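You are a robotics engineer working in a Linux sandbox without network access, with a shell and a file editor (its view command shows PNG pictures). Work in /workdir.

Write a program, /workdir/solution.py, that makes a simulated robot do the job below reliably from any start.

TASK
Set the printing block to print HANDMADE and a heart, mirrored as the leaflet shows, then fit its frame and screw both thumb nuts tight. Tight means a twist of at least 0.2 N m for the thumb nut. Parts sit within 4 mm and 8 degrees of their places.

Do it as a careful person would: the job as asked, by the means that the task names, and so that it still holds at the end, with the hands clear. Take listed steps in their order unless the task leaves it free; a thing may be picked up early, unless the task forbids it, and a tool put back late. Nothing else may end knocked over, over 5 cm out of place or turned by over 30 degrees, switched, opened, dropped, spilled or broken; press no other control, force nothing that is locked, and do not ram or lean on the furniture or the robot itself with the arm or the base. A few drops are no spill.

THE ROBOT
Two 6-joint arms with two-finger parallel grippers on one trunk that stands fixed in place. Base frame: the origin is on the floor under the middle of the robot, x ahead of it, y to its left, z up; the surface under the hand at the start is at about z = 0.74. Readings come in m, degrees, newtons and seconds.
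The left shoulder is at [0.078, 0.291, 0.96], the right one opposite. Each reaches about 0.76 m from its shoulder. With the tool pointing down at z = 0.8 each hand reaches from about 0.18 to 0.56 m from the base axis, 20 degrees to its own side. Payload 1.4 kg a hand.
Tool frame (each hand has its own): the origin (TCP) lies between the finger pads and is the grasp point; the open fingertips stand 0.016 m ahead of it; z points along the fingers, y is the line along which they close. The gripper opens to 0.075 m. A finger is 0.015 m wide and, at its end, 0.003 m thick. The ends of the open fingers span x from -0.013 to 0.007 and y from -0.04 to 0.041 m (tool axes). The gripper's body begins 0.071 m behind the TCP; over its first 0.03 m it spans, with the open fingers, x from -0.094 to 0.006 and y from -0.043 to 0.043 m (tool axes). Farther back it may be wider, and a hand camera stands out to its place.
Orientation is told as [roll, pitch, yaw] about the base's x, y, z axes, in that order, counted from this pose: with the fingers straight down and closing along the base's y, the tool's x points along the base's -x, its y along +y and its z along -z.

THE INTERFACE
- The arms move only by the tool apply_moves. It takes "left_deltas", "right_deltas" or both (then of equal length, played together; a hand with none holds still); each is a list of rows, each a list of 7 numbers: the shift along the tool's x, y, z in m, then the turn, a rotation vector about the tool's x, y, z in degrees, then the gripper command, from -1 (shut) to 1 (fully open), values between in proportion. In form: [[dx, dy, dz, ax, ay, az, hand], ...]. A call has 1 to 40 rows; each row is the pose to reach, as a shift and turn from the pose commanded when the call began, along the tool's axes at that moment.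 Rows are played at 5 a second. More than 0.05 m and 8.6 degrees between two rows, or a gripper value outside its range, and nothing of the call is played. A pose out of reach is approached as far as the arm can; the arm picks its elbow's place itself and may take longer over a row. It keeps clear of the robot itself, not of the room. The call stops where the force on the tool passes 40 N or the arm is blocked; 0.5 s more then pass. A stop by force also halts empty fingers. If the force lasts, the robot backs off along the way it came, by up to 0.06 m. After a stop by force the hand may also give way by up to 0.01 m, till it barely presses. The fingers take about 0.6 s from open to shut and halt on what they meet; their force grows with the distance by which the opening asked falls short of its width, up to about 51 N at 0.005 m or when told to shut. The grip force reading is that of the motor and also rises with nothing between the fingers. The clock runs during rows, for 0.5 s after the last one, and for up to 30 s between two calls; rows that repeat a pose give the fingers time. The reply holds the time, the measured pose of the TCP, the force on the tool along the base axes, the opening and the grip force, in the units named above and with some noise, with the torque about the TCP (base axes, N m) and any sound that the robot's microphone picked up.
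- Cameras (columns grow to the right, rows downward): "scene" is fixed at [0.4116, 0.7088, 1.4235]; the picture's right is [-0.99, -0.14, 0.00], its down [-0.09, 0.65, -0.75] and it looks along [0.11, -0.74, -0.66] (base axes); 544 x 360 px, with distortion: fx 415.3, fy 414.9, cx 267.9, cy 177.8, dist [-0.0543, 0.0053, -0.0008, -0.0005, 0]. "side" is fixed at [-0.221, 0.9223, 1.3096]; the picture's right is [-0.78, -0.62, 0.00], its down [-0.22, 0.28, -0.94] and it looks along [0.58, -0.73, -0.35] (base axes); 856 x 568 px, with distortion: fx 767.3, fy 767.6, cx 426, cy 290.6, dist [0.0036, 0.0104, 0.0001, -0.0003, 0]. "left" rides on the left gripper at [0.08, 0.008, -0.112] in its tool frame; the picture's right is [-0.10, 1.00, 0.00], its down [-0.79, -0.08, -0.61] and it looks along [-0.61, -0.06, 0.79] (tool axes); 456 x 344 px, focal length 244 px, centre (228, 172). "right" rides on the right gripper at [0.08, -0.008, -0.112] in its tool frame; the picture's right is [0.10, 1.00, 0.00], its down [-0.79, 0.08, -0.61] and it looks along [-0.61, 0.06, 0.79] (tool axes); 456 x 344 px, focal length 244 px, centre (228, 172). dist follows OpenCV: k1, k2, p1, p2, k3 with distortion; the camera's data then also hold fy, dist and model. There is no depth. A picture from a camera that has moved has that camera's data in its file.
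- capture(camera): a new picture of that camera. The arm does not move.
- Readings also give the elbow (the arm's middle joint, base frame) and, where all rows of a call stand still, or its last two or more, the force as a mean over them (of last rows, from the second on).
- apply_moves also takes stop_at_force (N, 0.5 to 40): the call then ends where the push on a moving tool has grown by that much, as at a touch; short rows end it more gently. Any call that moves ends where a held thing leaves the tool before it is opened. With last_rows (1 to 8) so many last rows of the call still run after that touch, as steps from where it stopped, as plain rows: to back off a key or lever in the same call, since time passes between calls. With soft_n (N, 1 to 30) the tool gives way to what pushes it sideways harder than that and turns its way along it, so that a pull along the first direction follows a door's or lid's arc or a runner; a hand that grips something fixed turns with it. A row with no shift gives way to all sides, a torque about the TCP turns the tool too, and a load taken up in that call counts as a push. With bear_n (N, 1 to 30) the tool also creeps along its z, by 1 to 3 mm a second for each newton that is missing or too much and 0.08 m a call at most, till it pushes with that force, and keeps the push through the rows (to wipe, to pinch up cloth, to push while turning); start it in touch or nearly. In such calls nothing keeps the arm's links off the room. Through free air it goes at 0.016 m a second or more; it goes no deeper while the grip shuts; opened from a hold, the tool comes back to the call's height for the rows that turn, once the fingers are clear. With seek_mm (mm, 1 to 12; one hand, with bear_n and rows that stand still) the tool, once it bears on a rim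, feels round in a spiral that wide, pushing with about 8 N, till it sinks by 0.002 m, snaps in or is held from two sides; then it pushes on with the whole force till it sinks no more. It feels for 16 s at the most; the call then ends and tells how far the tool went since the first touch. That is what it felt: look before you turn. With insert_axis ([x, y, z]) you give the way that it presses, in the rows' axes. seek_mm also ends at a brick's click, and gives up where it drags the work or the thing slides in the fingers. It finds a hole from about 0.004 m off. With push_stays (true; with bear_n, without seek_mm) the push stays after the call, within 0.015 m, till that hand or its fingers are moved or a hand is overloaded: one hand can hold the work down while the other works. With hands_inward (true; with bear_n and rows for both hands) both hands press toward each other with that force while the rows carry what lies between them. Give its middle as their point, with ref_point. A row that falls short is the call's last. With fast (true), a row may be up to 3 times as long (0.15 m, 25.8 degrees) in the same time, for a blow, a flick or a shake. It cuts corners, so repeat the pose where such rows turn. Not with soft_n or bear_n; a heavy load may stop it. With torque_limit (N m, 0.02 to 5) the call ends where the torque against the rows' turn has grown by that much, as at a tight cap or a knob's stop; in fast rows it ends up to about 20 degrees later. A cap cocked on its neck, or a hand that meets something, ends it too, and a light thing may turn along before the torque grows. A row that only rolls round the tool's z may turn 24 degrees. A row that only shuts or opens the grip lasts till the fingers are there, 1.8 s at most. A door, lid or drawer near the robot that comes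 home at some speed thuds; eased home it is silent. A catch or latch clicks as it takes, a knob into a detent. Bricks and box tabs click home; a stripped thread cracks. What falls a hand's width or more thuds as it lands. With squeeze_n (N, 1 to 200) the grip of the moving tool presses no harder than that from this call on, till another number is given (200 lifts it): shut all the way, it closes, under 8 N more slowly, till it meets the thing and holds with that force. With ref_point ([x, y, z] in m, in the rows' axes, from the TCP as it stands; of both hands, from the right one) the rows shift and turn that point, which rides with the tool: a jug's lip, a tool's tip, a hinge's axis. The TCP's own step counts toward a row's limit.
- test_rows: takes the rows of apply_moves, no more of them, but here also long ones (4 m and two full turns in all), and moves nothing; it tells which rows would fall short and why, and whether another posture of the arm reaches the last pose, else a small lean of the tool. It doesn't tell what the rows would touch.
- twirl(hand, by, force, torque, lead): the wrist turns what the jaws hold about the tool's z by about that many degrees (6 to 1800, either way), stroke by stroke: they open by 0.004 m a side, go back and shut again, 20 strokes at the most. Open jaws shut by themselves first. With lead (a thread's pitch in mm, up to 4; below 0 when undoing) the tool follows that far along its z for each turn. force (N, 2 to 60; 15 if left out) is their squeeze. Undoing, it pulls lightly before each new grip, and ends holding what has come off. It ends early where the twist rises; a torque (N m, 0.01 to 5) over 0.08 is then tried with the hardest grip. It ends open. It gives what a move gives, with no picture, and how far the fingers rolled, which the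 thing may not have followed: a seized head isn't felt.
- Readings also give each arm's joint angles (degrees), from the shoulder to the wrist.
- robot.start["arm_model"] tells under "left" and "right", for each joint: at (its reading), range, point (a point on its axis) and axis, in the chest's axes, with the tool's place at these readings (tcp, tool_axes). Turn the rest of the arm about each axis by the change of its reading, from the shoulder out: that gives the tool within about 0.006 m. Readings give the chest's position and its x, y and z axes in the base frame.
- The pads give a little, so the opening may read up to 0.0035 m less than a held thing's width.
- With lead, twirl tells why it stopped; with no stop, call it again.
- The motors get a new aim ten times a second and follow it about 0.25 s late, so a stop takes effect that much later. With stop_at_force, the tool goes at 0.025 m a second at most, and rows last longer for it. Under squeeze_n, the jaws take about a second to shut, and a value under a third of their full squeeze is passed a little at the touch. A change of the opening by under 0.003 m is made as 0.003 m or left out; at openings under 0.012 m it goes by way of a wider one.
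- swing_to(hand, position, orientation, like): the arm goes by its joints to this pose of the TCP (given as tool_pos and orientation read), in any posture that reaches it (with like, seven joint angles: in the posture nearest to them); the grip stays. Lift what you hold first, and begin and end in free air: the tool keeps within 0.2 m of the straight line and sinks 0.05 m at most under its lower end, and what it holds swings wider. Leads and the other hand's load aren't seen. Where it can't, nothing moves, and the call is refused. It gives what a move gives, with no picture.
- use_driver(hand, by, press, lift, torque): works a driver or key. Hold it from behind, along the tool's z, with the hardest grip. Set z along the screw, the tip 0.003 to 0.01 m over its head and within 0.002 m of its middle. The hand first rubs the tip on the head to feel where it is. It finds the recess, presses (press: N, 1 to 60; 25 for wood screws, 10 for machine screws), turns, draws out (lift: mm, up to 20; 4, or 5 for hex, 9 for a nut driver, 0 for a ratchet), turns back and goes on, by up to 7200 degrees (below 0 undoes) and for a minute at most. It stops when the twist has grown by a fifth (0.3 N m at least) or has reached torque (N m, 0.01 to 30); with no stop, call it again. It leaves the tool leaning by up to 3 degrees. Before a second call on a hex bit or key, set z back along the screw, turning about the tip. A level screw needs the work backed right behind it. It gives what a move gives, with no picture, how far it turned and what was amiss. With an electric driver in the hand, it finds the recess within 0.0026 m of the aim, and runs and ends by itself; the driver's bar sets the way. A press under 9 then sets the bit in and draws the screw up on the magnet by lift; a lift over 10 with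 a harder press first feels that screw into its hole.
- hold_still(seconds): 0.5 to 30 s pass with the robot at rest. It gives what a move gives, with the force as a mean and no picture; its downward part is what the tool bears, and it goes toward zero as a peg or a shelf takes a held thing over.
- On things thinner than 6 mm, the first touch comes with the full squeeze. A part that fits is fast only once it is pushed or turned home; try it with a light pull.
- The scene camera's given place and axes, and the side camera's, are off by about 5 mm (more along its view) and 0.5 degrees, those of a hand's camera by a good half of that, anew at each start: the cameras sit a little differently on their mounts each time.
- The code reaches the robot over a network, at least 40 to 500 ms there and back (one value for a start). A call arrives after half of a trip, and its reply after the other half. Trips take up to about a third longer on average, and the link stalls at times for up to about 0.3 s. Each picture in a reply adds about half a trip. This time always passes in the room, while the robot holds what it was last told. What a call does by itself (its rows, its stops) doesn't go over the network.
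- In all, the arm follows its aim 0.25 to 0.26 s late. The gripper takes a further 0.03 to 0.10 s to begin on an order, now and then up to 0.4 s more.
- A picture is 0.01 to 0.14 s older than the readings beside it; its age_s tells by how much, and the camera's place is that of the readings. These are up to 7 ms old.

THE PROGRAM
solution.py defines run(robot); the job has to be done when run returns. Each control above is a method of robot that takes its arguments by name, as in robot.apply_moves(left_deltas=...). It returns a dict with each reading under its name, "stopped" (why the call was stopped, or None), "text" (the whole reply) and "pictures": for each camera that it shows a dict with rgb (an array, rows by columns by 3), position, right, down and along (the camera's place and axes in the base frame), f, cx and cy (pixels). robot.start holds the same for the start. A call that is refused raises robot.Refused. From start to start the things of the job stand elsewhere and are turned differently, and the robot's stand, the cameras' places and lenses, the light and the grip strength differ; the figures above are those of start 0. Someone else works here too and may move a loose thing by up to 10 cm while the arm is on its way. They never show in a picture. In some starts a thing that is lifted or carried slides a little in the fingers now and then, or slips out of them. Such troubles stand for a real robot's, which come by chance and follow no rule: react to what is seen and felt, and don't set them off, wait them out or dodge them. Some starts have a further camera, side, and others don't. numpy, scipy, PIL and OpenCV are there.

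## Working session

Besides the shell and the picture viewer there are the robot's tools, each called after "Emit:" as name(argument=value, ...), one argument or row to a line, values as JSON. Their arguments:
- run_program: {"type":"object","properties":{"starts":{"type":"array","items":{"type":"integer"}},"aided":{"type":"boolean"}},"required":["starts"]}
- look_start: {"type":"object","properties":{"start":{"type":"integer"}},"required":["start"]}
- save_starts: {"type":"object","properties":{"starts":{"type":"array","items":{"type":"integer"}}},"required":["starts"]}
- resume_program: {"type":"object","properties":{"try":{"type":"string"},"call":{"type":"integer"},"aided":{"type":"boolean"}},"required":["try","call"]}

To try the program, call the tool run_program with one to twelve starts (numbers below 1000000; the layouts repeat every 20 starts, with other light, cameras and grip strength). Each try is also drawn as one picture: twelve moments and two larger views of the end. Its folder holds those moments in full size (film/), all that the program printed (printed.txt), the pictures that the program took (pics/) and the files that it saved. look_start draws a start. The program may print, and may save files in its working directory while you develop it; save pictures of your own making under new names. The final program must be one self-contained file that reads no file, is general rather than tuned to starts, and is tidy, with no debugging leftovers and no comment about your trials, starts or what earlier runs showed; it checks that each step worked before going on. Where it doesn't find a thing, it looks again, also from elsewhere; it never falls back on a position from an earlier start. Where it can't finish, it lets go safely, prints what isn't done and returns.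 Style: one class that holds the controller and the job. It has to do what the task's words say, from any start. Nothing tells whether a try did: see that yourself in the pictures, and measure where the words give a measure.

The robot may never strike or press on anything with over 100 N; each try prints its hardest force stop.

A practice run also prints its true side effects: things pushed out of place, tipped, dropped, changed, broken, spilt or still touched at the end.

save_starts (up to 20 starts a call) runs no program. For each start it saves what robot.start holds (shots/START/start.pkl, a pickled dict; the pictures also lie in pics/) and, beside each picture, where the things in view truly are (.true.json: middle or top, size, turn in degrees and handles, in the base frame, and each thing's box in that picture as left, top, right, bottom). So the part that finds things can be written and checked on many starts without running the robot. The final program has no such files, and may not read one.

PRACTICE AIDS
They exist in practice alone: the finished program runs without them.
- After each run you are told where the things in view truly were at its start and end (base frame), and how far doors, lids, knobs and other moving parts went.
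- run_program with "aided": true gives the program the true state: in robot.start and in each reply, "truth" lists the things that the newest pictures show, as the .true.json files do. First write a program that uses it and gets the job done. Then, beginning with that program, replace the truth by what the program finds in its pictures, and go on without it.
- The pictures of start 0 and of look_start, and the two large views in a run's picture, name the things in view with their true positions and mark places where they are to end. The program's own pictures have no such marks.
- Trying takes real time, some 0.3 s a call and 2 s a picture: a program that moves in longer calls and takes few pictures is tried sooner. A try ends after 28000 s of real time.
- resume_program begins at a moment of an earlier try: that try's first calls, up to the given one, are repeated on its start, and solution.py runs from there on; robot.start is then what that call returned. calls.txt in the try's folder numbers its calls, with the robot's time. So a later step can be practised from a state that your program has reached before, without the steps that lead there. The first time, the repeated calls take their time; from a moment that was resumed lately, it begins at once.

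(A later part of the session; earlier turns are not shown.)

Emit:
run_program(
  starts=[119,1033,1044,1057,1034,1061,1043,1006,1050,1018,1015,1029],
)

```text
start 119: the program ran to its end; ended at 1204 s after 524 calls; force stops 0; side effects: none; picture: runs/041_start119/film.png
truly, at the start (base frame, m): type holder middle [0.485, 0.025, 0.768], turned -87.0 degrees; letter h block middle [0.574, -0.156, 0.766], turned -81.0 degrees; letter a block middle [0.484, 0.27, 0.766], turned -85.0 degrees; letter n block middle [0.557, 0.214, 0.766], turned -90.0 degrees; letter d block middle [0.417, 0.207, 0.766], turned -83.0 degrees; letter m block middle [0.504, -0.159, 0.766], turned -91.0 degrees; letter a block middle [0.507, -0.219, 0.766], turned -84.0 degrees; letter d block middle [0.577, -0.216, 0.766], turned 90.0 degrees; letter e block middle [0.434, -0.162, 0.766], turned 96.0 degrees; heart block middle [0.487, 0.211, 0.766], turned 93.0 degrees; locking frame middle [0.62, 0.031, 0.763], turned -87.0 degrees; thumb nut middle [0.411, 0.066, 0.754], turned -87.0 degrees; thumb nut middle [0.415, -0.022, 0.754], turned -87.0 degrees; letter t block middle [0.414, 0.267, 0.766], turned -93.0 degrees; letter k block middle [0.437, -0.222, 0.766], turned -87.0 degrees; printing project board middle [0.53, 0.027, 0.751], turned -87.0 degrees
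truly, at the end (base frame, m): type holder middle [0.488, 0.02, 0.768], turned -89.0 degrees; letter h block middle [0.488, -0.044, 0.778], turned -89.0 degrees; letter a block middle [0.488, -0.029, 0.778], turned -89.0 degrees; letter n block middle [0.488, -0.013, 0.778], turned -89.0 degrees; letter d block middle [0.488, 0.003, 0.778], turned -89.0 degrees; letter m block middle [0.487, 0.019, 0.778], turned -89.0 degrees; letter a block middle [0.487, 0.035, 0.778], turned -89.0 degrees; letter d block middle [0.487, 0.051, 0.778], turned -89.0 degrees; letter e block middle [0.487, 0.066, 0.778], turned -89.0 degrees; heart block middle [0.486, 0.082, 0.778], turned -89.0 degrees; locking frame middle [0.488, 0.02, 0.775], turned -89.0 degrees; thumb nut middle [0.486, 0.13, 0.784], turned -106.0 degrees; thumb nut middle [0.489, -0.09, 0.784], turned -123.0 degrees; letter t block middle [0.414, 0.267, 0.766], turned -93.0 degrees; letter k block middle [0.437, -0.222, 0.766], turned -87.0 degrees; letter l block middle [0.554, 0.274, 0.766], turned -82.0 degrees
The printing block is set. Twist on the nuts: 0.42 and 0.36 N m.
calls 524 pics 115 cpu 40

start 1033: the program ran to its end; ended at 1256 s after 514 calls; force stops 0; side effects: none; picture: runs/041_start1033/film.png
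truly, at the start (base frame, m): type holder middle [0.467, 0.038, 0.768], turned -92.0 degrees; letter h block middle [0.542, -0.15, 0.766], turned -86.0 degrees; letter a block middle [0.484, 0.282, 0.766], turned -90.0 degrees; letter n block middle [0.552, 0.22, 0.766], turned -95.0 degrees; letter d block middle [0.413, 0.224, 0.766], turned -88.0 degrees; letter m block middle [0.472, -0.148, 0.766], turned -96.0 degrees; letter a block middle [0.47, -0.208, 0.766], turned -89.0 degrees; letter d block middle [0.54, -0.21, 0.766], turned 85.0 degrees; letter e block middle [0.402, -0.146, 0.766], turned 91.0 degrees; heart block middle [0.483, 0.222, 0.766], turned 88.0 degrees; locking frame middle [0.602, 0.034, 0.763], turned -92.0 degrees; thumb nut middle [0.395, 0.084, 0.754], turned -92.0 degrees; thumb nut middle [0.393, -0.004, 0.754], turned -92.0 degrees; letter t block middle [0.414, 0.284, 0.766], turned -98.0 degrees; letter k block middle [0.4, -0.206, 0.766], turned -92.0 degrees; printing project board middle [0.512, 0.036, 0.751], turned -92.0 degrees
truly, at the end (base frame, m): type holder middle [0.469, 0.036, 0.768], turned -93.0 degrees; letter h block middle [0.465, -0.028, 0.778], turned -93.0 degrees; letter a block middle [0.466, -0.013, 0.778], turned -93.0 degrees; letter n block middle [0.467, 0.003, 0.778], turned -93.0 degrees; letter d block middle [0.468, 0.019, 0.778], turned -93.0 degrees; letter m block middle [0.469, 0.035, 0.778], turned -93.0 degrees; letter a block middle [0.47, 0.051, 0.778], turned -93.0 degrees; letter d block middle [0.47, 0.066, 0.778], turned -93.0 degrees; letter e block middle [0.471, 0.082, 0.778], turned -94.0 degrees; heart block middle [0.472, 0.098, 0.778], turned -93.0 degrees; locking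 frame middle [0.469, 0.036, 0.775], turned -93.0 degrees; thumb nut middle [0.475, 0.146, 0.784], turned -92.0 degrees; thumb nut middle [0.463, -0.074, 0.784], turned -142.0 degrees; letter t block middle [0.414, 0.284, 0.766], turned -98.0 degrees; letter k block middle [0.4, -0.206, 0.766], turned -92.0 degrees; letter l block middle [0.554, 0.28, 0.766], turned -87.0 degrees
An attempt to set the M in place 5 failed: the fingers would catch the next block.
An attempt to set the D in place 7 failed: the fingers would catch the next block.
The printing block is set. Twist on the nuts: 0.41 and 0.45 N m.
calls 514 pics 117 cpu 51

start 1044: the program ran to its end; ended at 1156 s after 514 calls; force stops 0; side effects: none; picture: runs/041_start1044/film.png
truly, at the start (base frame, m): type holder middle [0.478, 0.047, 0.768], turned -90.0 degrees; letter h block middle [0.56, -0.138, 0.766], turned -84.0 degrees; letter a block middle [0.487, 0.292, 0.766], turned -88.0 degrees; letter n block middle [0.557, 0.232, 0.766], turned -93.0 degrees; letter d block middle [0.417, 0.231, 0.766], turned -86.0 degrees; letter m block middle [0.49, -0.138, 0.766], turned -94.0 degrees; letter a block middle [0.49, -0.198, 0.766], turned -87.0 degrees; letter d block middle [0.56, -0.198, 0.766], turned 87.0 degrees; letter e block middle [0.42, -0.139, 0.766], turned 93.0 degrees; heart block middle [0.487, 0.232, 0.766], turned 90.0 degrees; locking frame middle [0.613, 0.048, 0.763], turned -90.0 degrees; thumb nut middle [0.405, 0.09, 0.754], turned -90.0 degrees; thumb nut middle [0.406, 0.002, 0.754], turned -90.0 degrees; letter t block middle [0.417, 0.291, 0.766], turned -96.0 degrees; letter k block middle [0.42, -0.199, 0.766], turned -90.0 degrees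; letter l block middle [0.557, 0.292, 0.766], turned -85.0 degrees
truly, at the end (base frame, m): type holder middle [0.481, 0.047, 0.768], turned -91.0 degrees; letter h block middle [0.479, -0.016, 0.778], turned -91.0 degrees; letter a block middle [0.48, 0.0, 0.778], turned -91.0 degrees; letter n block middle [0.48, 0.016, 0.778], turned -91.0 degrees; letter d block middle [0.48, 0.031, 0.778], turned -91.0 degrees; letter m block middle [0.48, 0.047, 0.778], turned -91.0 degrees; letter a block middle [0.481, 0.063, 0.778], turned -91.0 degrees; letter d block middle [0.481, 0.079, 0.778], turned -91.0 degrees; letter e block middle [0.481, 0.095, 0.778], turned -91.0 degrees; heart block middle [0.482, 0.111, 0.778], turned -91.0 degrees; locking frame middle [0.481, 0.047, 0.775], turned -91.0 degrees; thumb nut middle [0.482, 0.157, 0.784], turned -14.0 degrees; thumb nut middle [0.479, -0.063, 0.784], turned 62.0 degrees; letter t block middle [0.417, 0.291, 0.766], turned -96.0 degrees; letter k block middle [0.42, -0.199, 0.766], turned -90.0 degrees; letter l block middle [0.557, 0.292, 0.766], turned -85.0 degrees
An attempt to set the E in place 8 failed: the fingers would catch the next block.
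The printing block is set. Twist on the nuts: 0.38 and 0.39 N m.
calls 514 pics 114 cpu 47

start 1057: the program ran to its end; ended at 1261 s after 497 calls; force stops 0; side effects: none; picture: runs/041_start1057/film.png
truly, at the start (base frame, m): type holder middle [0.469, 0.061, 0.768], turned -87.0 degrees; letter h block middle [0.558, -0.119, 0.766], turned -81.0 degrees; letter a block middle [0.467, 0.307, 0.766], turned -85.0 degrees; letter n block middle [0.54, 0.25, 0.766], turned -90.0 degrees; letter d block middle [0.4, 0.243, 0.766], turned -83.0 degrees; letter m block middle [0.489, -0.123, 0.766], turned -91.0 degrees; letter a block middle [0.492, -0.183, 0.766], turned -84.0 degrees; letter d block middle [0.561, -0.179, 0.766], turned 90.0 degrees; letter e block middle [0.419, -0.126, 0.766], turned 96.0 degrees; heart block middle [0.47, 0.247, 0.766], turned 93.0 degrees; locking frame middle [0.604, 0.068, 0.763], turned -87.0 degrees; thumb nut middle [0.394, 0.102, 0.754], turned -87.0 degrees; thumb nut middle [0.399, 0.014, 0.754], turned -87.0 degrees; letter t block middle [0.397, 0.303, 0.766], turned -93.0 degrees; letter l block middle [0.537, 0.31, 0.766], turned -82.0 degrees; letter k block middle [0.422, -0.186, 0.766], turned -87.0 degrees
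truly, at the end (base frame, m): type holder middle [0.471, 0.059, 0.768], turned -89.0 degrees; letter h block middle [0.473, -0.005, 0.778], turned -88.0 degrees; letter a block middle [0.472, 0.011, 0.778], turned -88.0 degrees; letter n block middle [0.472, 0.027, 0.778], turned -88.0 degrees; letter d block middle [0.471, 0.043, 0.778], turned -88.0 degrees; letter m block middle [0.471, 0.058, 0.778], turned -88.0 degrees; letter a block middle [0.47, 0.074, 0.778], turned -88.0 degrees; letter d block middle [0.47, 0.09, 0.778], turned -88.0 degrees; letter e block middle [0.47, 0.106, 0.778], turned -88.0 degrees; heart block middle [0.47, 0.122, 0.778], turned -88.0 degrees; locking frame middle [0.471, 0.059, 0.775], turned -88.0 degrees; thumb nut middle [0.469, 0.169, 0.784], turned -91.0 degrees; thumb nut middle [0.474, -0.051, 0.784], turned -122.0 degrees; letter t block middle [0.397, 0.303, 0.766], turned -93.0 degrees; letter k block middle [0.422, -0.186, 0.766], turned -87.0 degrees; letter l block middle [0.537, 0.31, 0.766], turned -82.0 degrees
The printing block is set. Twist on the nuts: 0.36 and 0.38 N m.
calls 497 pics 108 cpu 44

start 1034: the program ran to its end; ended at 1153 s after 519 calls; force stops 0; side effects: none; picture: runs/041_start1034/film.png
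truly, at the start (base frame, m): type holder middle [0.471, 0.066, 0.768], turned -91.0 degrees; letter h block middle [0.546, -0.12, 0.766], turned -85.0 degrees; letter a block middle [0.487, 0.311, 0.766], turned -89.0 degrees; letter n block middle [0.555, 0.249, 0.766], turned -94.0 degrees; letter d block middle [0.415, 0.253, 0.766], turned -87.0 degrees; letter m block middle [0.476, -0.119, 0.766], turned -95.0 degrees; letter a block middle [0.475, -0.179, 0.766], turned -88.0 degrees; letter d block middle [0.545, -0.18, 0.766], turned 86.0 degrees; letter e block middle [0.406, -0.117, 0.766], turned 92.0 degrees; heart block middle [0.485, 0.251, 0.766], turned 89.0 degrees; locking frame middle [0.606, 0.063, 0.763], turned -91.0 degrees; thumb nut middle [0.399, 0.112, 0.754], turned -91.0 degrees; thumb nut middle [0.397, 0.024, 0.754], turned -91.0 degrees; letter t block middle [0.417, 0.313, 0.766], turned -97.0 degrees; letter k block middle [0.405, -0.177, 0.766], turned -91.0 degrees; letter l block middle [0.557, 0.309, 0.766], turned -86.0 degrees
truly, at the end (base frame, m): type holder middle [0.473, 0.063, 0.768], turned -92.0 degrees; letter h block middle [0.47, -0.001, 0.778], turned -92.0 degrees; letter a block middle [0.471, 0.015, 0.778], turned -92.0 degrees; letter n block middle [0.471, 0.031, 0.778], turned -92.0 degrees; letter d block middle [0.472, 0.047, 0.778], turned -92.0 degrees; letter m block middle [0.472, 0.062, 0.778], turned -92.0 degrees; letter a block middle [0.473, 0.078, 0.778], turned -92.0 degrees; letter d block middle [0.473, 0.094, 0.778], turned -92.0 degrees; letter e block middle [0.474, 0.11, 0.778], turned -92.0 degrees; heart block middle [0.475, 0.126, 0.778], turned -92.0 degrees; locking frame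 middle [0.472, 0.064, 0.775], turned -92.0 degrees; thumb nut middle [0.477, 0.173, 0.784], turned -44.0 degrees; thumb nut middle [0.468, -0.047, 0.784], turned -56.0 degrees; letter t block middle [0.417, 0.313, 0.766], turned -97.0 degrees; letter k block middle [0.405, -0.177, 0.766], turned -91.0 degrees; letter l block middle [0.557, 0.309, 0.766], turned -86.0 degrees
An attempt to set the right nut on its stud failed: the nut lies otherwise than planned.
The printing block is set. Twist on the nuts: 0.39 and 0.36 N m.
calls 519 pics 114 cpu 39

start 1061: the program ran to its end; ended at 1106 s after 503 calls; force stops 0; side effects: none; picture: runs/041_start1061/film.png
truly, at the start (base frame, m): type holder middle [0.492, 0.023, 0.768], turned -90.0 degrees; letter h block middle [0.572, -0.161, 0.766], turned -84.0 degrees; letter a block middle [0.501, 0.268, 0.766], turned -88.0 degrees; letter n block middle [0.571, 0.209, 0.766], turned -93.0 degrees; letter d block middle [0.431, 0.208, 0.766], turned -86.0 degrees; letter m block middle [0.502, -0.162, 0.766], turned -94.0 degrees; letter a block middle [0.502, -0.222, 0.766], turned -87.0 degrees; letter d block middle [0.572, -0.221, 0.766], turned 87.0 degrees; letter e block middle [0.432, -0.162, 0.766], turned 93.0 degrees; heart block middle [0.501, 0.208, 0.766], turned 90.0 degrees; locking frame middle [0.627, 0.024, 0.763], turned -90.0 degrees; thumb nut middle [0.418, 0.067, 0.754], turned -90.0 degrees; thumb nut middle [0.419, -0.021, 0.754], turned -90.0 degrees; letter t block middle [0.431, 0.268, 0.766], turned -96.0 degrees; letter l block middle [0.571, 0.269, 0.766], turned -85.0 degrees; letter k block middle [0.432, -0.222, 0.766], turned -90.0 degrees
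truly, at the end (base frame, m): type holder middle [0.494, 0.022, 0.768], turned -92.0 degrees; letter h block middle [0.492, -0.043, 0.778], turned -92.0 degrees; letter a block middle [0.492, -0.027, 0.778], turned -92.0 degrees; letter n block middle [0.493, -0.011, 0.778], turned -92.0 degrees; letter d block middle [0.493, 0.005, 0.778], turned -92.0 degrees; letter m block middle [0.494, 0.021, 0.778], turned -91.0 degrees; letter a block middle [0.495, 0.036, 0.778], turned -91.0 degrees; letter d block middle [0.495, 0.052, 0.778], turned -91.0 degrees; letter e block middle [0.495, 0.068, 0.778], turned -91.0 degrees; heart block middle [0.496, 0.084, 0.778], turned -91.0 degrees; locking frame middle [0.494, 0.021, 0.775], turned -92.0 degrees; thumb nut middle [0.497, 0.132, 0.784], turned -142.0 degrees; thumb nut middle [0.491, -0.088, 0.784], turned -137.0 degrees; letter t block middle [0.431, 0.268, 0.766], turned -96.0 degrees; letter k block middle [0.433, -0.222, 0.766], turned -90.0 degrees; letter l block middle [0.571, 0.269, 0.766], turned -85.0 degrees
An attempt to set the left nut on its stud failed: the nut lies otherwise than planned.
The printing block is set. Twist on the nuts: 0.41 and 0.41 N m.
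calls 503 pics 111 cpu 45

start 1043: the program ran to its end; ended at 1400 s after 544 calls; force stops 0; side effects: none; picture: runs/041_start1043/film.png
truly, at the start (base frame, m): type holder middle [0.474, 0.006, 0.768], turned -88.0 degrees; letter h block middle [0.559, -0.176, 0.766], turned -82.0 degrees; letter a block middle [0.476, 0.252, 0.766], turned -86.0 degrees; letter n block middle [0.548, 0.194, 0.766], turned -91.0 degrees; letter d block middle [0.408, 0.19, 0.766], turned -84.0 degrees; letter m block middle [0.489, -0.178, 0.766], turned -92.0 degrees; letter a block middle [0.491, -0.238, 0.766], turned -85.0 degrees; letter d block middle [0.561, -0.236, 0.766], turned 89.0 degrees; letter e block middle [0.419, -0.18, 0.766], turned 95.0 degrees; heart block middle [0.478, 0.192, 0.766], turned 92.0 degrees; locking frame middle [0.608, 0.01, 0.763], turned -88.0 degrees; thumb nut middle [0.399, 0.048, 0.754], turned -88.0 degrees; thumb nut middle [0.402, -0.04, 0.754], turned -88.0 degrees; letter t block middle [0.407, 0.25, 0.766], turned -94.0 degrees; letter l block middle [0.546, 0.254, 0.766], turned -83.0 degrees; letter k block middle [0.421, -0.24, 0.766], turned -88.0 degrees
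truly, at the end (base frame, m): type holder middle [0.477, 0.001, 0.768], turned -90.0 degrees; letter h block middle [0.476, -0.063, 0.778], turned -90.0 degrees; letter a block middle [0.476, -0.047, 0.778], turned -90.0 degrees; letter n block middle [0.477, -0.031, 0.778], turned -90.0 degrees; letter d block middle [0.477, -0.015, 0.778], turned -90.0 degrees; letter m block middle [0.477, 0.0, 0.778], turned -90.0 degrees; letter a block middle [0.477, 0.016, 0.778], turned -90.0 degrees; letter d block middle [0.477, 0.032, 0.778], turned -90.0 degrees; letter e block middle [0.477, 0.048, 0.778], turned -90.0 degrees; heart block middle [0.477, 0.064, 0.778], turned -90.0 degrees; locking frame middle [0.477, 0.001, 0.775], turned -90.0 degrees; thumb nut middle [0.478, 0.111, 0.784], turned -77.0 degrees; thumb nut middle [0.476, -0.109, 0.784], turned -101.0 degrees; letter t block middle [0.407, 0.25, 0.766], turned -94.0 degrees; letter k block middle [0.421, -0.24, 0.766], turned -88.0 degrees; letter l block middle [0.547, 0.254, 0.766], turned -83.0 degrees
An attempt to set the E in place 8 failed: the fingers would catch the next block.
An attempt to set the E in place 8 failed: something is in the way.
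An attempt to set the right nut on its stud failed: the nut lies otherwise than planned.
The printing block is set. Twist on the nuts: 0.43 and 0.38 N m.
calls 544 pics 127 cpu 48

start 1006: the program ran to its end; ended at 1215 s after 538 calls; force stops 0; side effects: none; picture: runs/041_start1006/film.png
truly, at the start (base frame, m): type holder middle [0.478, 0.054, 0.768], turned -91.0 degrees; letter h block middle [0.556, -0.132, 0.766], turned -85.0 degrees; letter a block middle [0.491, 0.299, 0.766], turned -89.0 degrees; letter n block middle [0.56, 0.238, 0.766], turned -94.0 degrees; letter d block middle [0.42, 0.24, 0.766], turned -87.0 degrees; letter m block middle [0.486, -0.131, 0.766], turned -95.0 degrees; letter a block middle [0.485, -0.191, 0.766], turned -88.0 degrees; letter d block middle [0.555, -0.192, 0.766], turned 86.0 degrees; letter e block middle [0.416, -0.13, 0.766], turned 92.0 degrees; heart block middle [0.49, 0.239, 0.766], turned 89.0 degrees; locking frame middle [0.613, 0.052, 0.763], turned -91.0 degrees; thumb nut middle [0.406, 0.099, 0.754], turned -91.0 degrees; thumb nut middle [0.405, 0.011, 0.754], turned -91.0 degrees; letter t block middle [0.421, 0.3, 0.766], turned -97.0 degrees; letter l block middle [0.561, 0.298, 0.766], turned -86.0 degrees; printing project board middle [0.523, 0.053, 0.751], turned -91.0 degrees
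truly, at the end (base frame, m): type holder middle [0.479, 0.056, 0.768], turned -92.0 degrees; letter h block middle [0.477, -0.008, 0.778], turned -92.0 degrees; letter a block middle [0.477, 0.008, 0.778], turned -92.0 degrees; letter n block middle [0.478, 0.024, 0.778], turned -92.0 degrees; letter d block middle [0.479, 0.04, 0.778], turned -92.0 degrees; letter m block middle [0.479, 0.056, 0.778], turned -92.0 degrees; letter a block middle [0.48, 0.071, 0.778], turned -92.0 degrees; letter d block middle [0.48, 0.087, 0.778], turned -92.0 degrees; letter e block middle [0.481, 0.103, 0.778], turned -92.0 degrees; heart block middle [0.481, 0.119, 0.778], turned -92.0 degrees; locking frame middle [0.479, 0.056, 0.775], turned -92.0 degrees; thumb nut middle [0.483, 0.166, 0.784], turned 134.0 degrees; thumb nut middle [0.475, -0.053, 0.784], turned 61.0 degrees; letter t block middle [0.421, 0.3, 0.766], turned -97.0 degrees; letter k block middle [0.415, -0.19, 0.766], turned -91.0 degrees; letter l block middle [0.561, 0.298, 0.766], turned -86.0 degrees
An attempt to set the M in place 5 failed: the fingers would catch the next block.
The printing block is set. Twist on the nuts: 0.38 and 0.39 N m.
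calls 538 pics 118 cpu 49

start 1050: the program ran to its end; ended at 1397 s after 561 calls; force stops 0; side effects: none; picture: runs/041_start1050/film.png
truly, at the start (base frame, m): type holder middle [0.478, 0.086, 0.768], turned -90.0 degrees; letter h block middle [0.558, -0.099, 0.766], turned -84.0 degrees; letter a block middle [0.488, 0.331, 0.766], turned -88.0 degrees; letter n block middle [0.558, 0.271, 0.766], turned -93.0 degrees; letter d block middle [0.418, 0.271, 0.766], turned -86.0 degrees; letter m block middle [0.488, -0.099, 0.766], turned -94.0 degrees; letter a block middle [0.488, -0.159, 0.766], turned -87.0 degrees; letter d block middle [0.558, -0.159, 0.766], turned 87.0 degrees; letter e block middle [0.418, -0.099, 0.766], turned 93.0 degrees; heart block middle [0.488, 0.271, 0.766], turned 90.0 degrees; locking frame middle [0.613, 0.086, 0.763], turned -90.0 degrees; thumb nut middle [0.405, 0.13, 0.754], turned -90.0 degrees; thumb nut middle [0.405, 0.042, 0.754], turned -90.0 degrees; letter t block middle [0.418, 0.331, 0.766], turned -96.0 degrees; printing project board middle [0.523, 0.086, 0.751], turned -90.0 degrees; letter l block middle [0.558, 0.331, 0.766], turned -85.0 degrees
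truly, at the end (base frame, m): type holder middle [0.478, 0.085, 0.768], turned -92.0 degrees; letter h block middle [0.475, 0.021, 0.778], turned -92.0 degrees; letter a block middle [0.475, 0.037, 0.778], turned -92.0 degrees; letter n block middle [0.476, 0.053, 0.778], turned -92.0 degrees; letter d block middle [0.477, 0.069, 0.778], turned -92.0 degrees; letter m block middle [0.477, 0.084, 0.778], turned -92.0 degrees; letter a block middle [0.478, 0.1, 0.778], turned -93.0 degrees; letter d block middle [0.479, 0.116, 0.778], turned -92.0 degrees; letter e block middle [0.479, 0.132, 0.778], turned -92.0 degrees; heart block middle [0.48, 0.148, 0.778], turned -92.0 degrees; locking frame middle [0.477, 0.085, 0.775], turned -92.0 degrees; thumb nut middle [0.482, 0.195, 0.784], turned -79.0 degrees; thumb nut middle [0.473, -0.025, 0.784], turned -112.0 degrees; letter t block middle [0.418, 0.33, 0.766], turned -96.0 degrees; letter l block middle [0.558, 0.33, 0.766], turned -85.0 degrees; letter k block middle [0.418, -0.16, 0.766], turned -90.0 degrees
The printing block is set. Twist on the nuts: 0.36 and 0.42 N m.
calls 561 pics 123 cpu 47

start 1018: the program ran to its end; ended at 1145 s after 517 calls; force stops 0; side effects: none; picture: runs/041_start1018/film.png
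truly, at the start (base frame, m): type holder middle [0.486, 0.044, 0.768], turned -90.0 degrees; letter h block middle [0.565, -0.141, 0.766], turned -84.0 degrees; letter a block middle [0.497, 0.289, 0.766], turned -88.0 degrees; letter n block middle [0.566, 0.229, 0.766], turned -93.0 degrees; letter d block middle [0.426, 0.229, 0.766], turned -86.0 degrees; letter m block middle [0.495, -0.141, 0.766], turned -94.0 degrees; letter a block middle [0.495, -0.201, 0.766], turned -87.0 degrees; letter d block middle [0.565, -0.201, 0.766], turned 87.0 degrees; letter e block middle [0.425, -0.141, 0.766], turned 93.0 degrees; heart block middle [0.496, 0.229, 0.766], turned 90.0 degrees; locking frame middle [0.621, 0.044, 0.763], turned -90.0 degrees; thumb nut middle [0.413, 0.089, 0.754], turned -90.0 degrees; thumb nut middle [0.412, 0.001, 0.754], turned -90.0 degrees; letter t block middle [0.427, 0.289, 0.766], turned -96.0 degrees; letter l block middle [0.567, 0.289, 0.766], turned -85.0 degrees; printing project board middle [0.531, 0.044, 0.751], turned -90.0 degrees
truly, at the end (base frame, m): type holder middle [0.487, 0.044, 0.768], turned -92.0 degrees; letter h block middle [0.484, -0.02, 0.778], turned -91.0 degrees; letter a block middle [0.485, -0.005, 0.778], turned -91.0 degrees; letter n block middle [0.485, 0.011, 0.778], turned -91.0 degrees; letter d block middle [0.486, 0.027, 0.778], turned -92.0 degrees; letter m block middle [0.486, 0.043, 0.778], turned -92.0 degrees; letter a block middle [0.487, 0.059, 0.778], turned -92.0 degrees; letter d block middle [0.487, 0.074, 0.778], turned -92.0 degrees; letter e block middle [0.488, 0.09, 0.778], turned -92.0 degrees; heart block middle [0.488, 0.106, 0.778], turned -92.0 degrees; locking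 frame middle [0.486, 0.043, 0.775], turned -92.0 degrees; thumb nut middle [0.49, 0.154, 0.784], turned -105.0 degrees; thumb nut middle [0.483, -0.066, 0.784], turned -81.0 degrees; letter t block middle [0.427, 0.29, 0.766], turned -96.0 degrees; letter k block middle [0.425, -0.2, 0.766], turned -90.0 degrees; letter l block middle [0.567, 0.289, 0.766], turned -85.0 degrees
The printing block is set. Twist on the nuts: 0.38 and 0.42 N m.
calls 517 pics 113 cpu 40

start 1015: the program ran to its end; ended at 1225 s after 541 calls; force stops 0; side effects: none; picture: runs/041_start1015/film.png
truly, at the start (base frame, m): type holder middle [0.47, 0.083, 0.768], turned -87.0 degrees; letter h block middle [0.56, -0.097, 0.766], turned -81.0 degrees; letter a block middle [0.465, 0.328, 0.766], turned -85.0 degrees; letter n block middle [0.538, 0.272, 0.766], turned -90.0 degrees; letter d block middle [0.399, 0.264, 0.766], turned -83.0 degrees; letter m block middle [0.491, -0.101, 0.766], turned -91.0 degrees; letter a block middle [0.494, -0.161, 0.766], turned -84.0 degrees; letter d block middle [0.564, -0.157, 0.766], turned 90.0 degrees; letter e block middle [0.421, -0.105, 0.766], turned 96.0 degrees; heart block middle [0.468, 0.268, 0.766], turned 93.0 degrees; locking frame middle [0.604, 0.091, 0.763], turned -87.0 degrees; thumb nut middle [0.394, 0.123, 0.754], turned -87.0 degrees; thumb nut middle [0.399, 0.035, 0.754], turned -87.0 degrees; letter t block middle [0.395, 0.324, 0.766], turned -93.0 degrees; printing project board middle [0.514, 0.086, 0.751], turned -87.0 degrees; letter l block middle [0.535, 0.332, 0.766], turned -82.0 degrees
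truly, at the end (base frame, m): type holder middle [0.47, 0.084, 0.768], turned -88.0 degrees; letter h block middle [0.472, 0.02, 0.778], turned -88.0 degrees; letter a block middle [0.472, 0.036, 0.778], turned -88.0 degrees; letter n block middle [0.471, 0.052, 0.778], turned -88.0 degrees; letter d block middle [0.47, 0.067, 0.778], turned -88.0 degrees; letter m block middle [0.469, 0.083, 0.778], turned -88.0 degrees; letter a block middle [0.469, 0.099, 0.778], turned -88.0 degrees; letter d block middle [0.468, 0.115, 0.778], turned -88.0 degrees; letter e block middle [0.468, 0.131, 0.778], turned -88.0 degrees; heart block middle [0.467, 0.147, 0.778], turned -88.0 degrees; locking frame middle [0.469, 0.084, 0.775], turned -88.0 degrees; thumb nut middle [0.465, 0.194, 0.784], turned -88.0 degrees; thumb nut middle [0.474, -0.026, 0.784], turned -103.0 degrees; letter t block middle [0.395, 0.325, 0.766], turned -93.0 degrees; letter l block middle [0.535, 0.333, 0.766], turned -82.0 degrees; letter k block middle [0.424, -0.164, 0.766], turned -87.0 degrees
The printing block is set. Twist on the nuts: 0.36 and 0.40 N m.
calls 541 pics 115 cpu 41

start 1029: the program ran to its end; ended at 1276 s after 531 calls; force stops 0; side effects: none; picture: runs/041_start1029/film.png
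truly, at the start (base frame, m): type holder middle [0.467, 0.084, 0.768], turned -90.0 degrees; letter h block middle [0.548, -0.101, 0.766], turned -84.0 degrees; letter a block middle [0.477, 0.329, 0.766], turned -88.0 degrees; letter n block middle [0.547, 0.269, 0.766], turned -93.0 degrees; letter d block middle [0.407, 0.269, 0.766], turned -86.0 degrees; letter m block middle [0.478, -0.101, 0.766], turned -94.0 degrees; letter a block middle [0.478, -0.161, 0.766], turned -87.0 degrees; letter d block middle [0.548, -0.161, 0.766], turned 87.0 degrees; letter e block middle [0.408, -0.101, 0.766], turned 93.0 degrees; heart block middle [0.477, 0.269, 0.766], turned 90.0 degrees; locking frame middle [0.602, 0.084, 0.763], turned -90.0 degrees; thumb nut middle [0.394, 0.128, 0.754], turned -90.0 degrees; thumb nut middle [0.394, 0.04, 0.754], turned -90.0 degrees; letter t block middle [0.407, 0.329, 0.766], turned -96.0 degrees; letter l block middle [0.547, 0.329, 0.766], turned -85.0 degrees; printing project board middle [0.512, 0.084, 0.751], turned -90.0 degrees
truly, at the end (base frame, m): type holder middle [0.468, 0.086, 0.768], turned -92.0 degrees; letter h block middle [0.466, 0.021, 0.778], turned -92.0 degrees; letter a block middle [0.466, 0.037, 0.778], turned -92.0 degrees; letter n block middle [0.467, 0.053, 0.778], turned -92.0 degrees; letter d block middle [0.467, 0.069, 0.778], turned -92.0 degrees; letter m block middle [0.468, 0.085, 0.778], turned -92.0 degrees; letter a block middle [0.469, 0.1, 0.778], turned -92.0 degrees; letter d block middle [0.469, 0.116, 0.778], turned -92.0 degrees; letter e block middle [0.47, 0.132, 0.778], turned -92.0 degrees; heart block middle [0.47, 0.148, 0.778], turned -91.0 degrees; locking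 frame middle [0.468, 0.086, 0.775], turned -92.0 degrees; thumb nut middle [0.472, 0.196, 0.784], turned -46.0 degrees; thumb nut middle [0.464, -0.024, 0.784], turned -97.0 degrees; letter t block middle [0.407, 0.329, 0.766], turned -96.0 degrees; letter l block middle [0.547, 0.329, 0.766], turned -85.0 degrees; letter k block middle [0.408, -0.162, 0.766], turned -90.0 degrees
The printing block is set. Twist on the nuts: 0.39 and 0.38 N m.
calls 531 pics 120 cpu 40
```

View /workdir/runs/041_start1033/film.png

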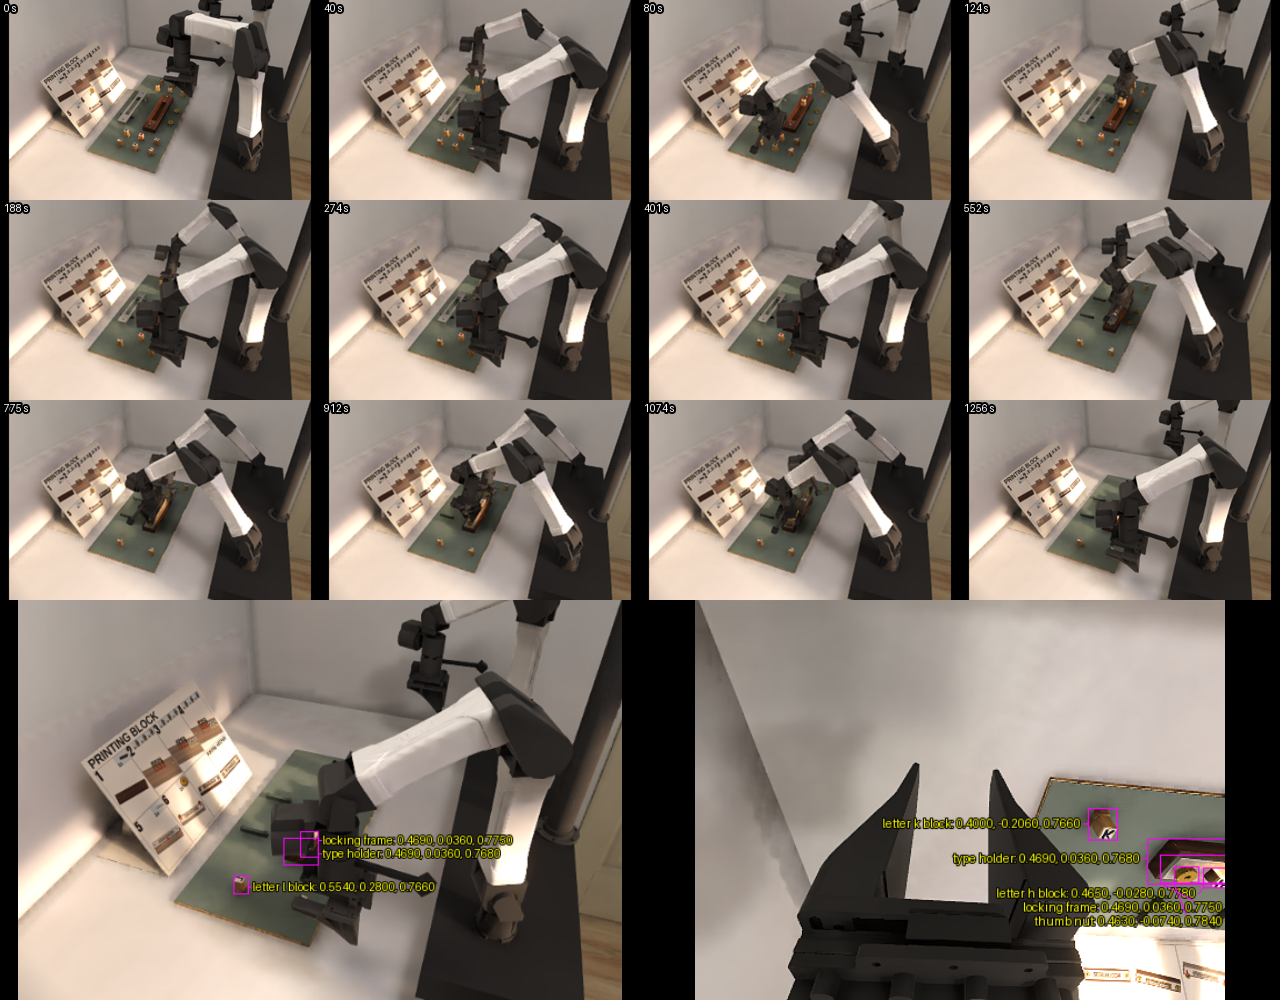

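```bash
cd /workdir && cp -r src src_v9
grep -h -B7 -A7 "something is in the way" runs/041_start1043/trace.txt | cut -c1-220; for d in runs/041_*; do echo $d $(grep -c "look .* False" $d/trace.txt) $(grep -E "PRESS" $d/trace.txt | awk '{print $4}' | tr '\n' ' ') tw $(grep TWIST $d/trace.txt | awk '{printf "%.2f ",$3}') watch $(grep -c WATCH $d/trace.txt); done; python3 - <<'E'
import cv2,glob
f=sorted(glob.glob('/workdir/runs/041_start1033/pics/*_left.png')+glob.glob('/workdir/runs/041_start1033/pics/*_right.png'),key=lambda p:int(p.split('/')[-1].split('_')[0]))
im=cv2.resize(cv2.imread(f[-1]),None,fx=2,fy=2,interpolation=cv2.INTER_CUBIC)
lf=cv2.imread('/workdir/runs/041_start1057/pics/000_side.png') if glob.glob('/workdir/runs/041_start1057/pics/000_side.png') else None
cv2.imwrite('/workdir/tmp/o.png',im)
E
```

```text
157   move r 10 t417 miss [-1.7 -0.1 -1.2 -0.3 -0.1  0.5] open 17.2 F [1. 1. 1.] Tz -0.07  
158 look 42 r True 181 0.86 inn [ 0.5 -0.2 -0.2 -0.1 -0.1 -0.1] 0.6s ('held', 19, 0.72, array([-0.8,  0.1, -1. ,  0.1,  1.2,  0.2])) [('nut', None, 17, 0.42, True)]
158 TROUBLE the fingers would catch the next block
158 STEP set the E in place 8 t417 wall 452
159   move r 6 t420 miss [ 0.2 -0.2 -2.  -0.4  0.   0.3] open 17.2 F [ 1.  0. -4.] Tz -0.03  
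160   move r 9 t423 miss [-1.  -0.4 -0.9 -0.2  0.1 -0.3] open 17.2 F [-7. -4.  1.] Tz 0.01  
161 look 43 r True 150 0.81 inn [-0.1 -0.2  0.4 -0.  -0.1  0.1] 0.5s ('held', 20, 1.0, array([ 0.1, -0.1, -0.3,  0.1, -0.2, -0. ])) 
161 TROUBLE something is in the way
161 STEP set the E in place 8 t423 wall 458
162   move r 6 t427 miss [-0.2 -0.7 -0.  -0.1  0.2 -0.3] open 17.2 F [ 0.  1. -3.] Tz -0.06  
163   move r 6 t429 miss [-0.3 -0.5  0.9  0.1 -0.2  0.3] open 17.2 F [-1.  0.  2.] Tz -0.03  
164 look 44 r True 165 0.81 inn [-0.3 -0.5 -0.5 -0.1  0.  -0.1] 0.3s ('held', 17, 0.94, array([-0. , -0. , -0. ,  0. , -0.1,  0. ])) [('nut', None, 4, 0.0, False)]
165   move r 8 t433 miss [ 0.4 -0.4  0.6 -0.   0.3  0.1] open 17.2 F [-1. -0.  2.] Tz 0.0  
166   move r 2 t435 miss [-0.3  0.5 -0.3 -0.1  0.1  0.2] open 31.2 F [-0. -0.  2.] Tz -0.03  
167   move r 6 t437 miss [-0.4  0.6  0.1  0.  -0.1  0.3] open 31.2 F [-1.  1. -2.] Tz -0.08  
runs/041_start1006 20 -0.0 0.6 tw 0.38 0.39 watch 5
runs/041_start1015 20 -0.0 0.2 tw 0.36 0.40 watch 5
runs/041_start1018 13 0.2 -0.5 tw 0.38 0.42 watch 5
runs/041_start1029 17 0.2 -0.1 tw 0.39 0.38 watch 9
runs/041_start1033 26 0.2 -0.2 tw 0.41 0.45 watch 8
runs/041_start1034 22 0.0 0.7 tw 0.39 0.36 watch 5
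runs/041_start1043 19 -0.5 0.3 tw 0.43 0.38 watch 12
runs/041_start1044 28 0.5 -0.3 tw 0.38 0.39 watch 6
runs/041_start1050 28 6.6 6.3 0.6 1.2 tw 0.36 0.42 watch 9
runs/041_start1057 29 0.1 -0.2 tw 0.36 0.38 watch 5
runs/041_start1061 19 -0.5 -0.2 tw 0.41 0.41 watch 5
runs/041_start119 18 0.3 -0.3 tw 0.42 0.36 watch 5
```

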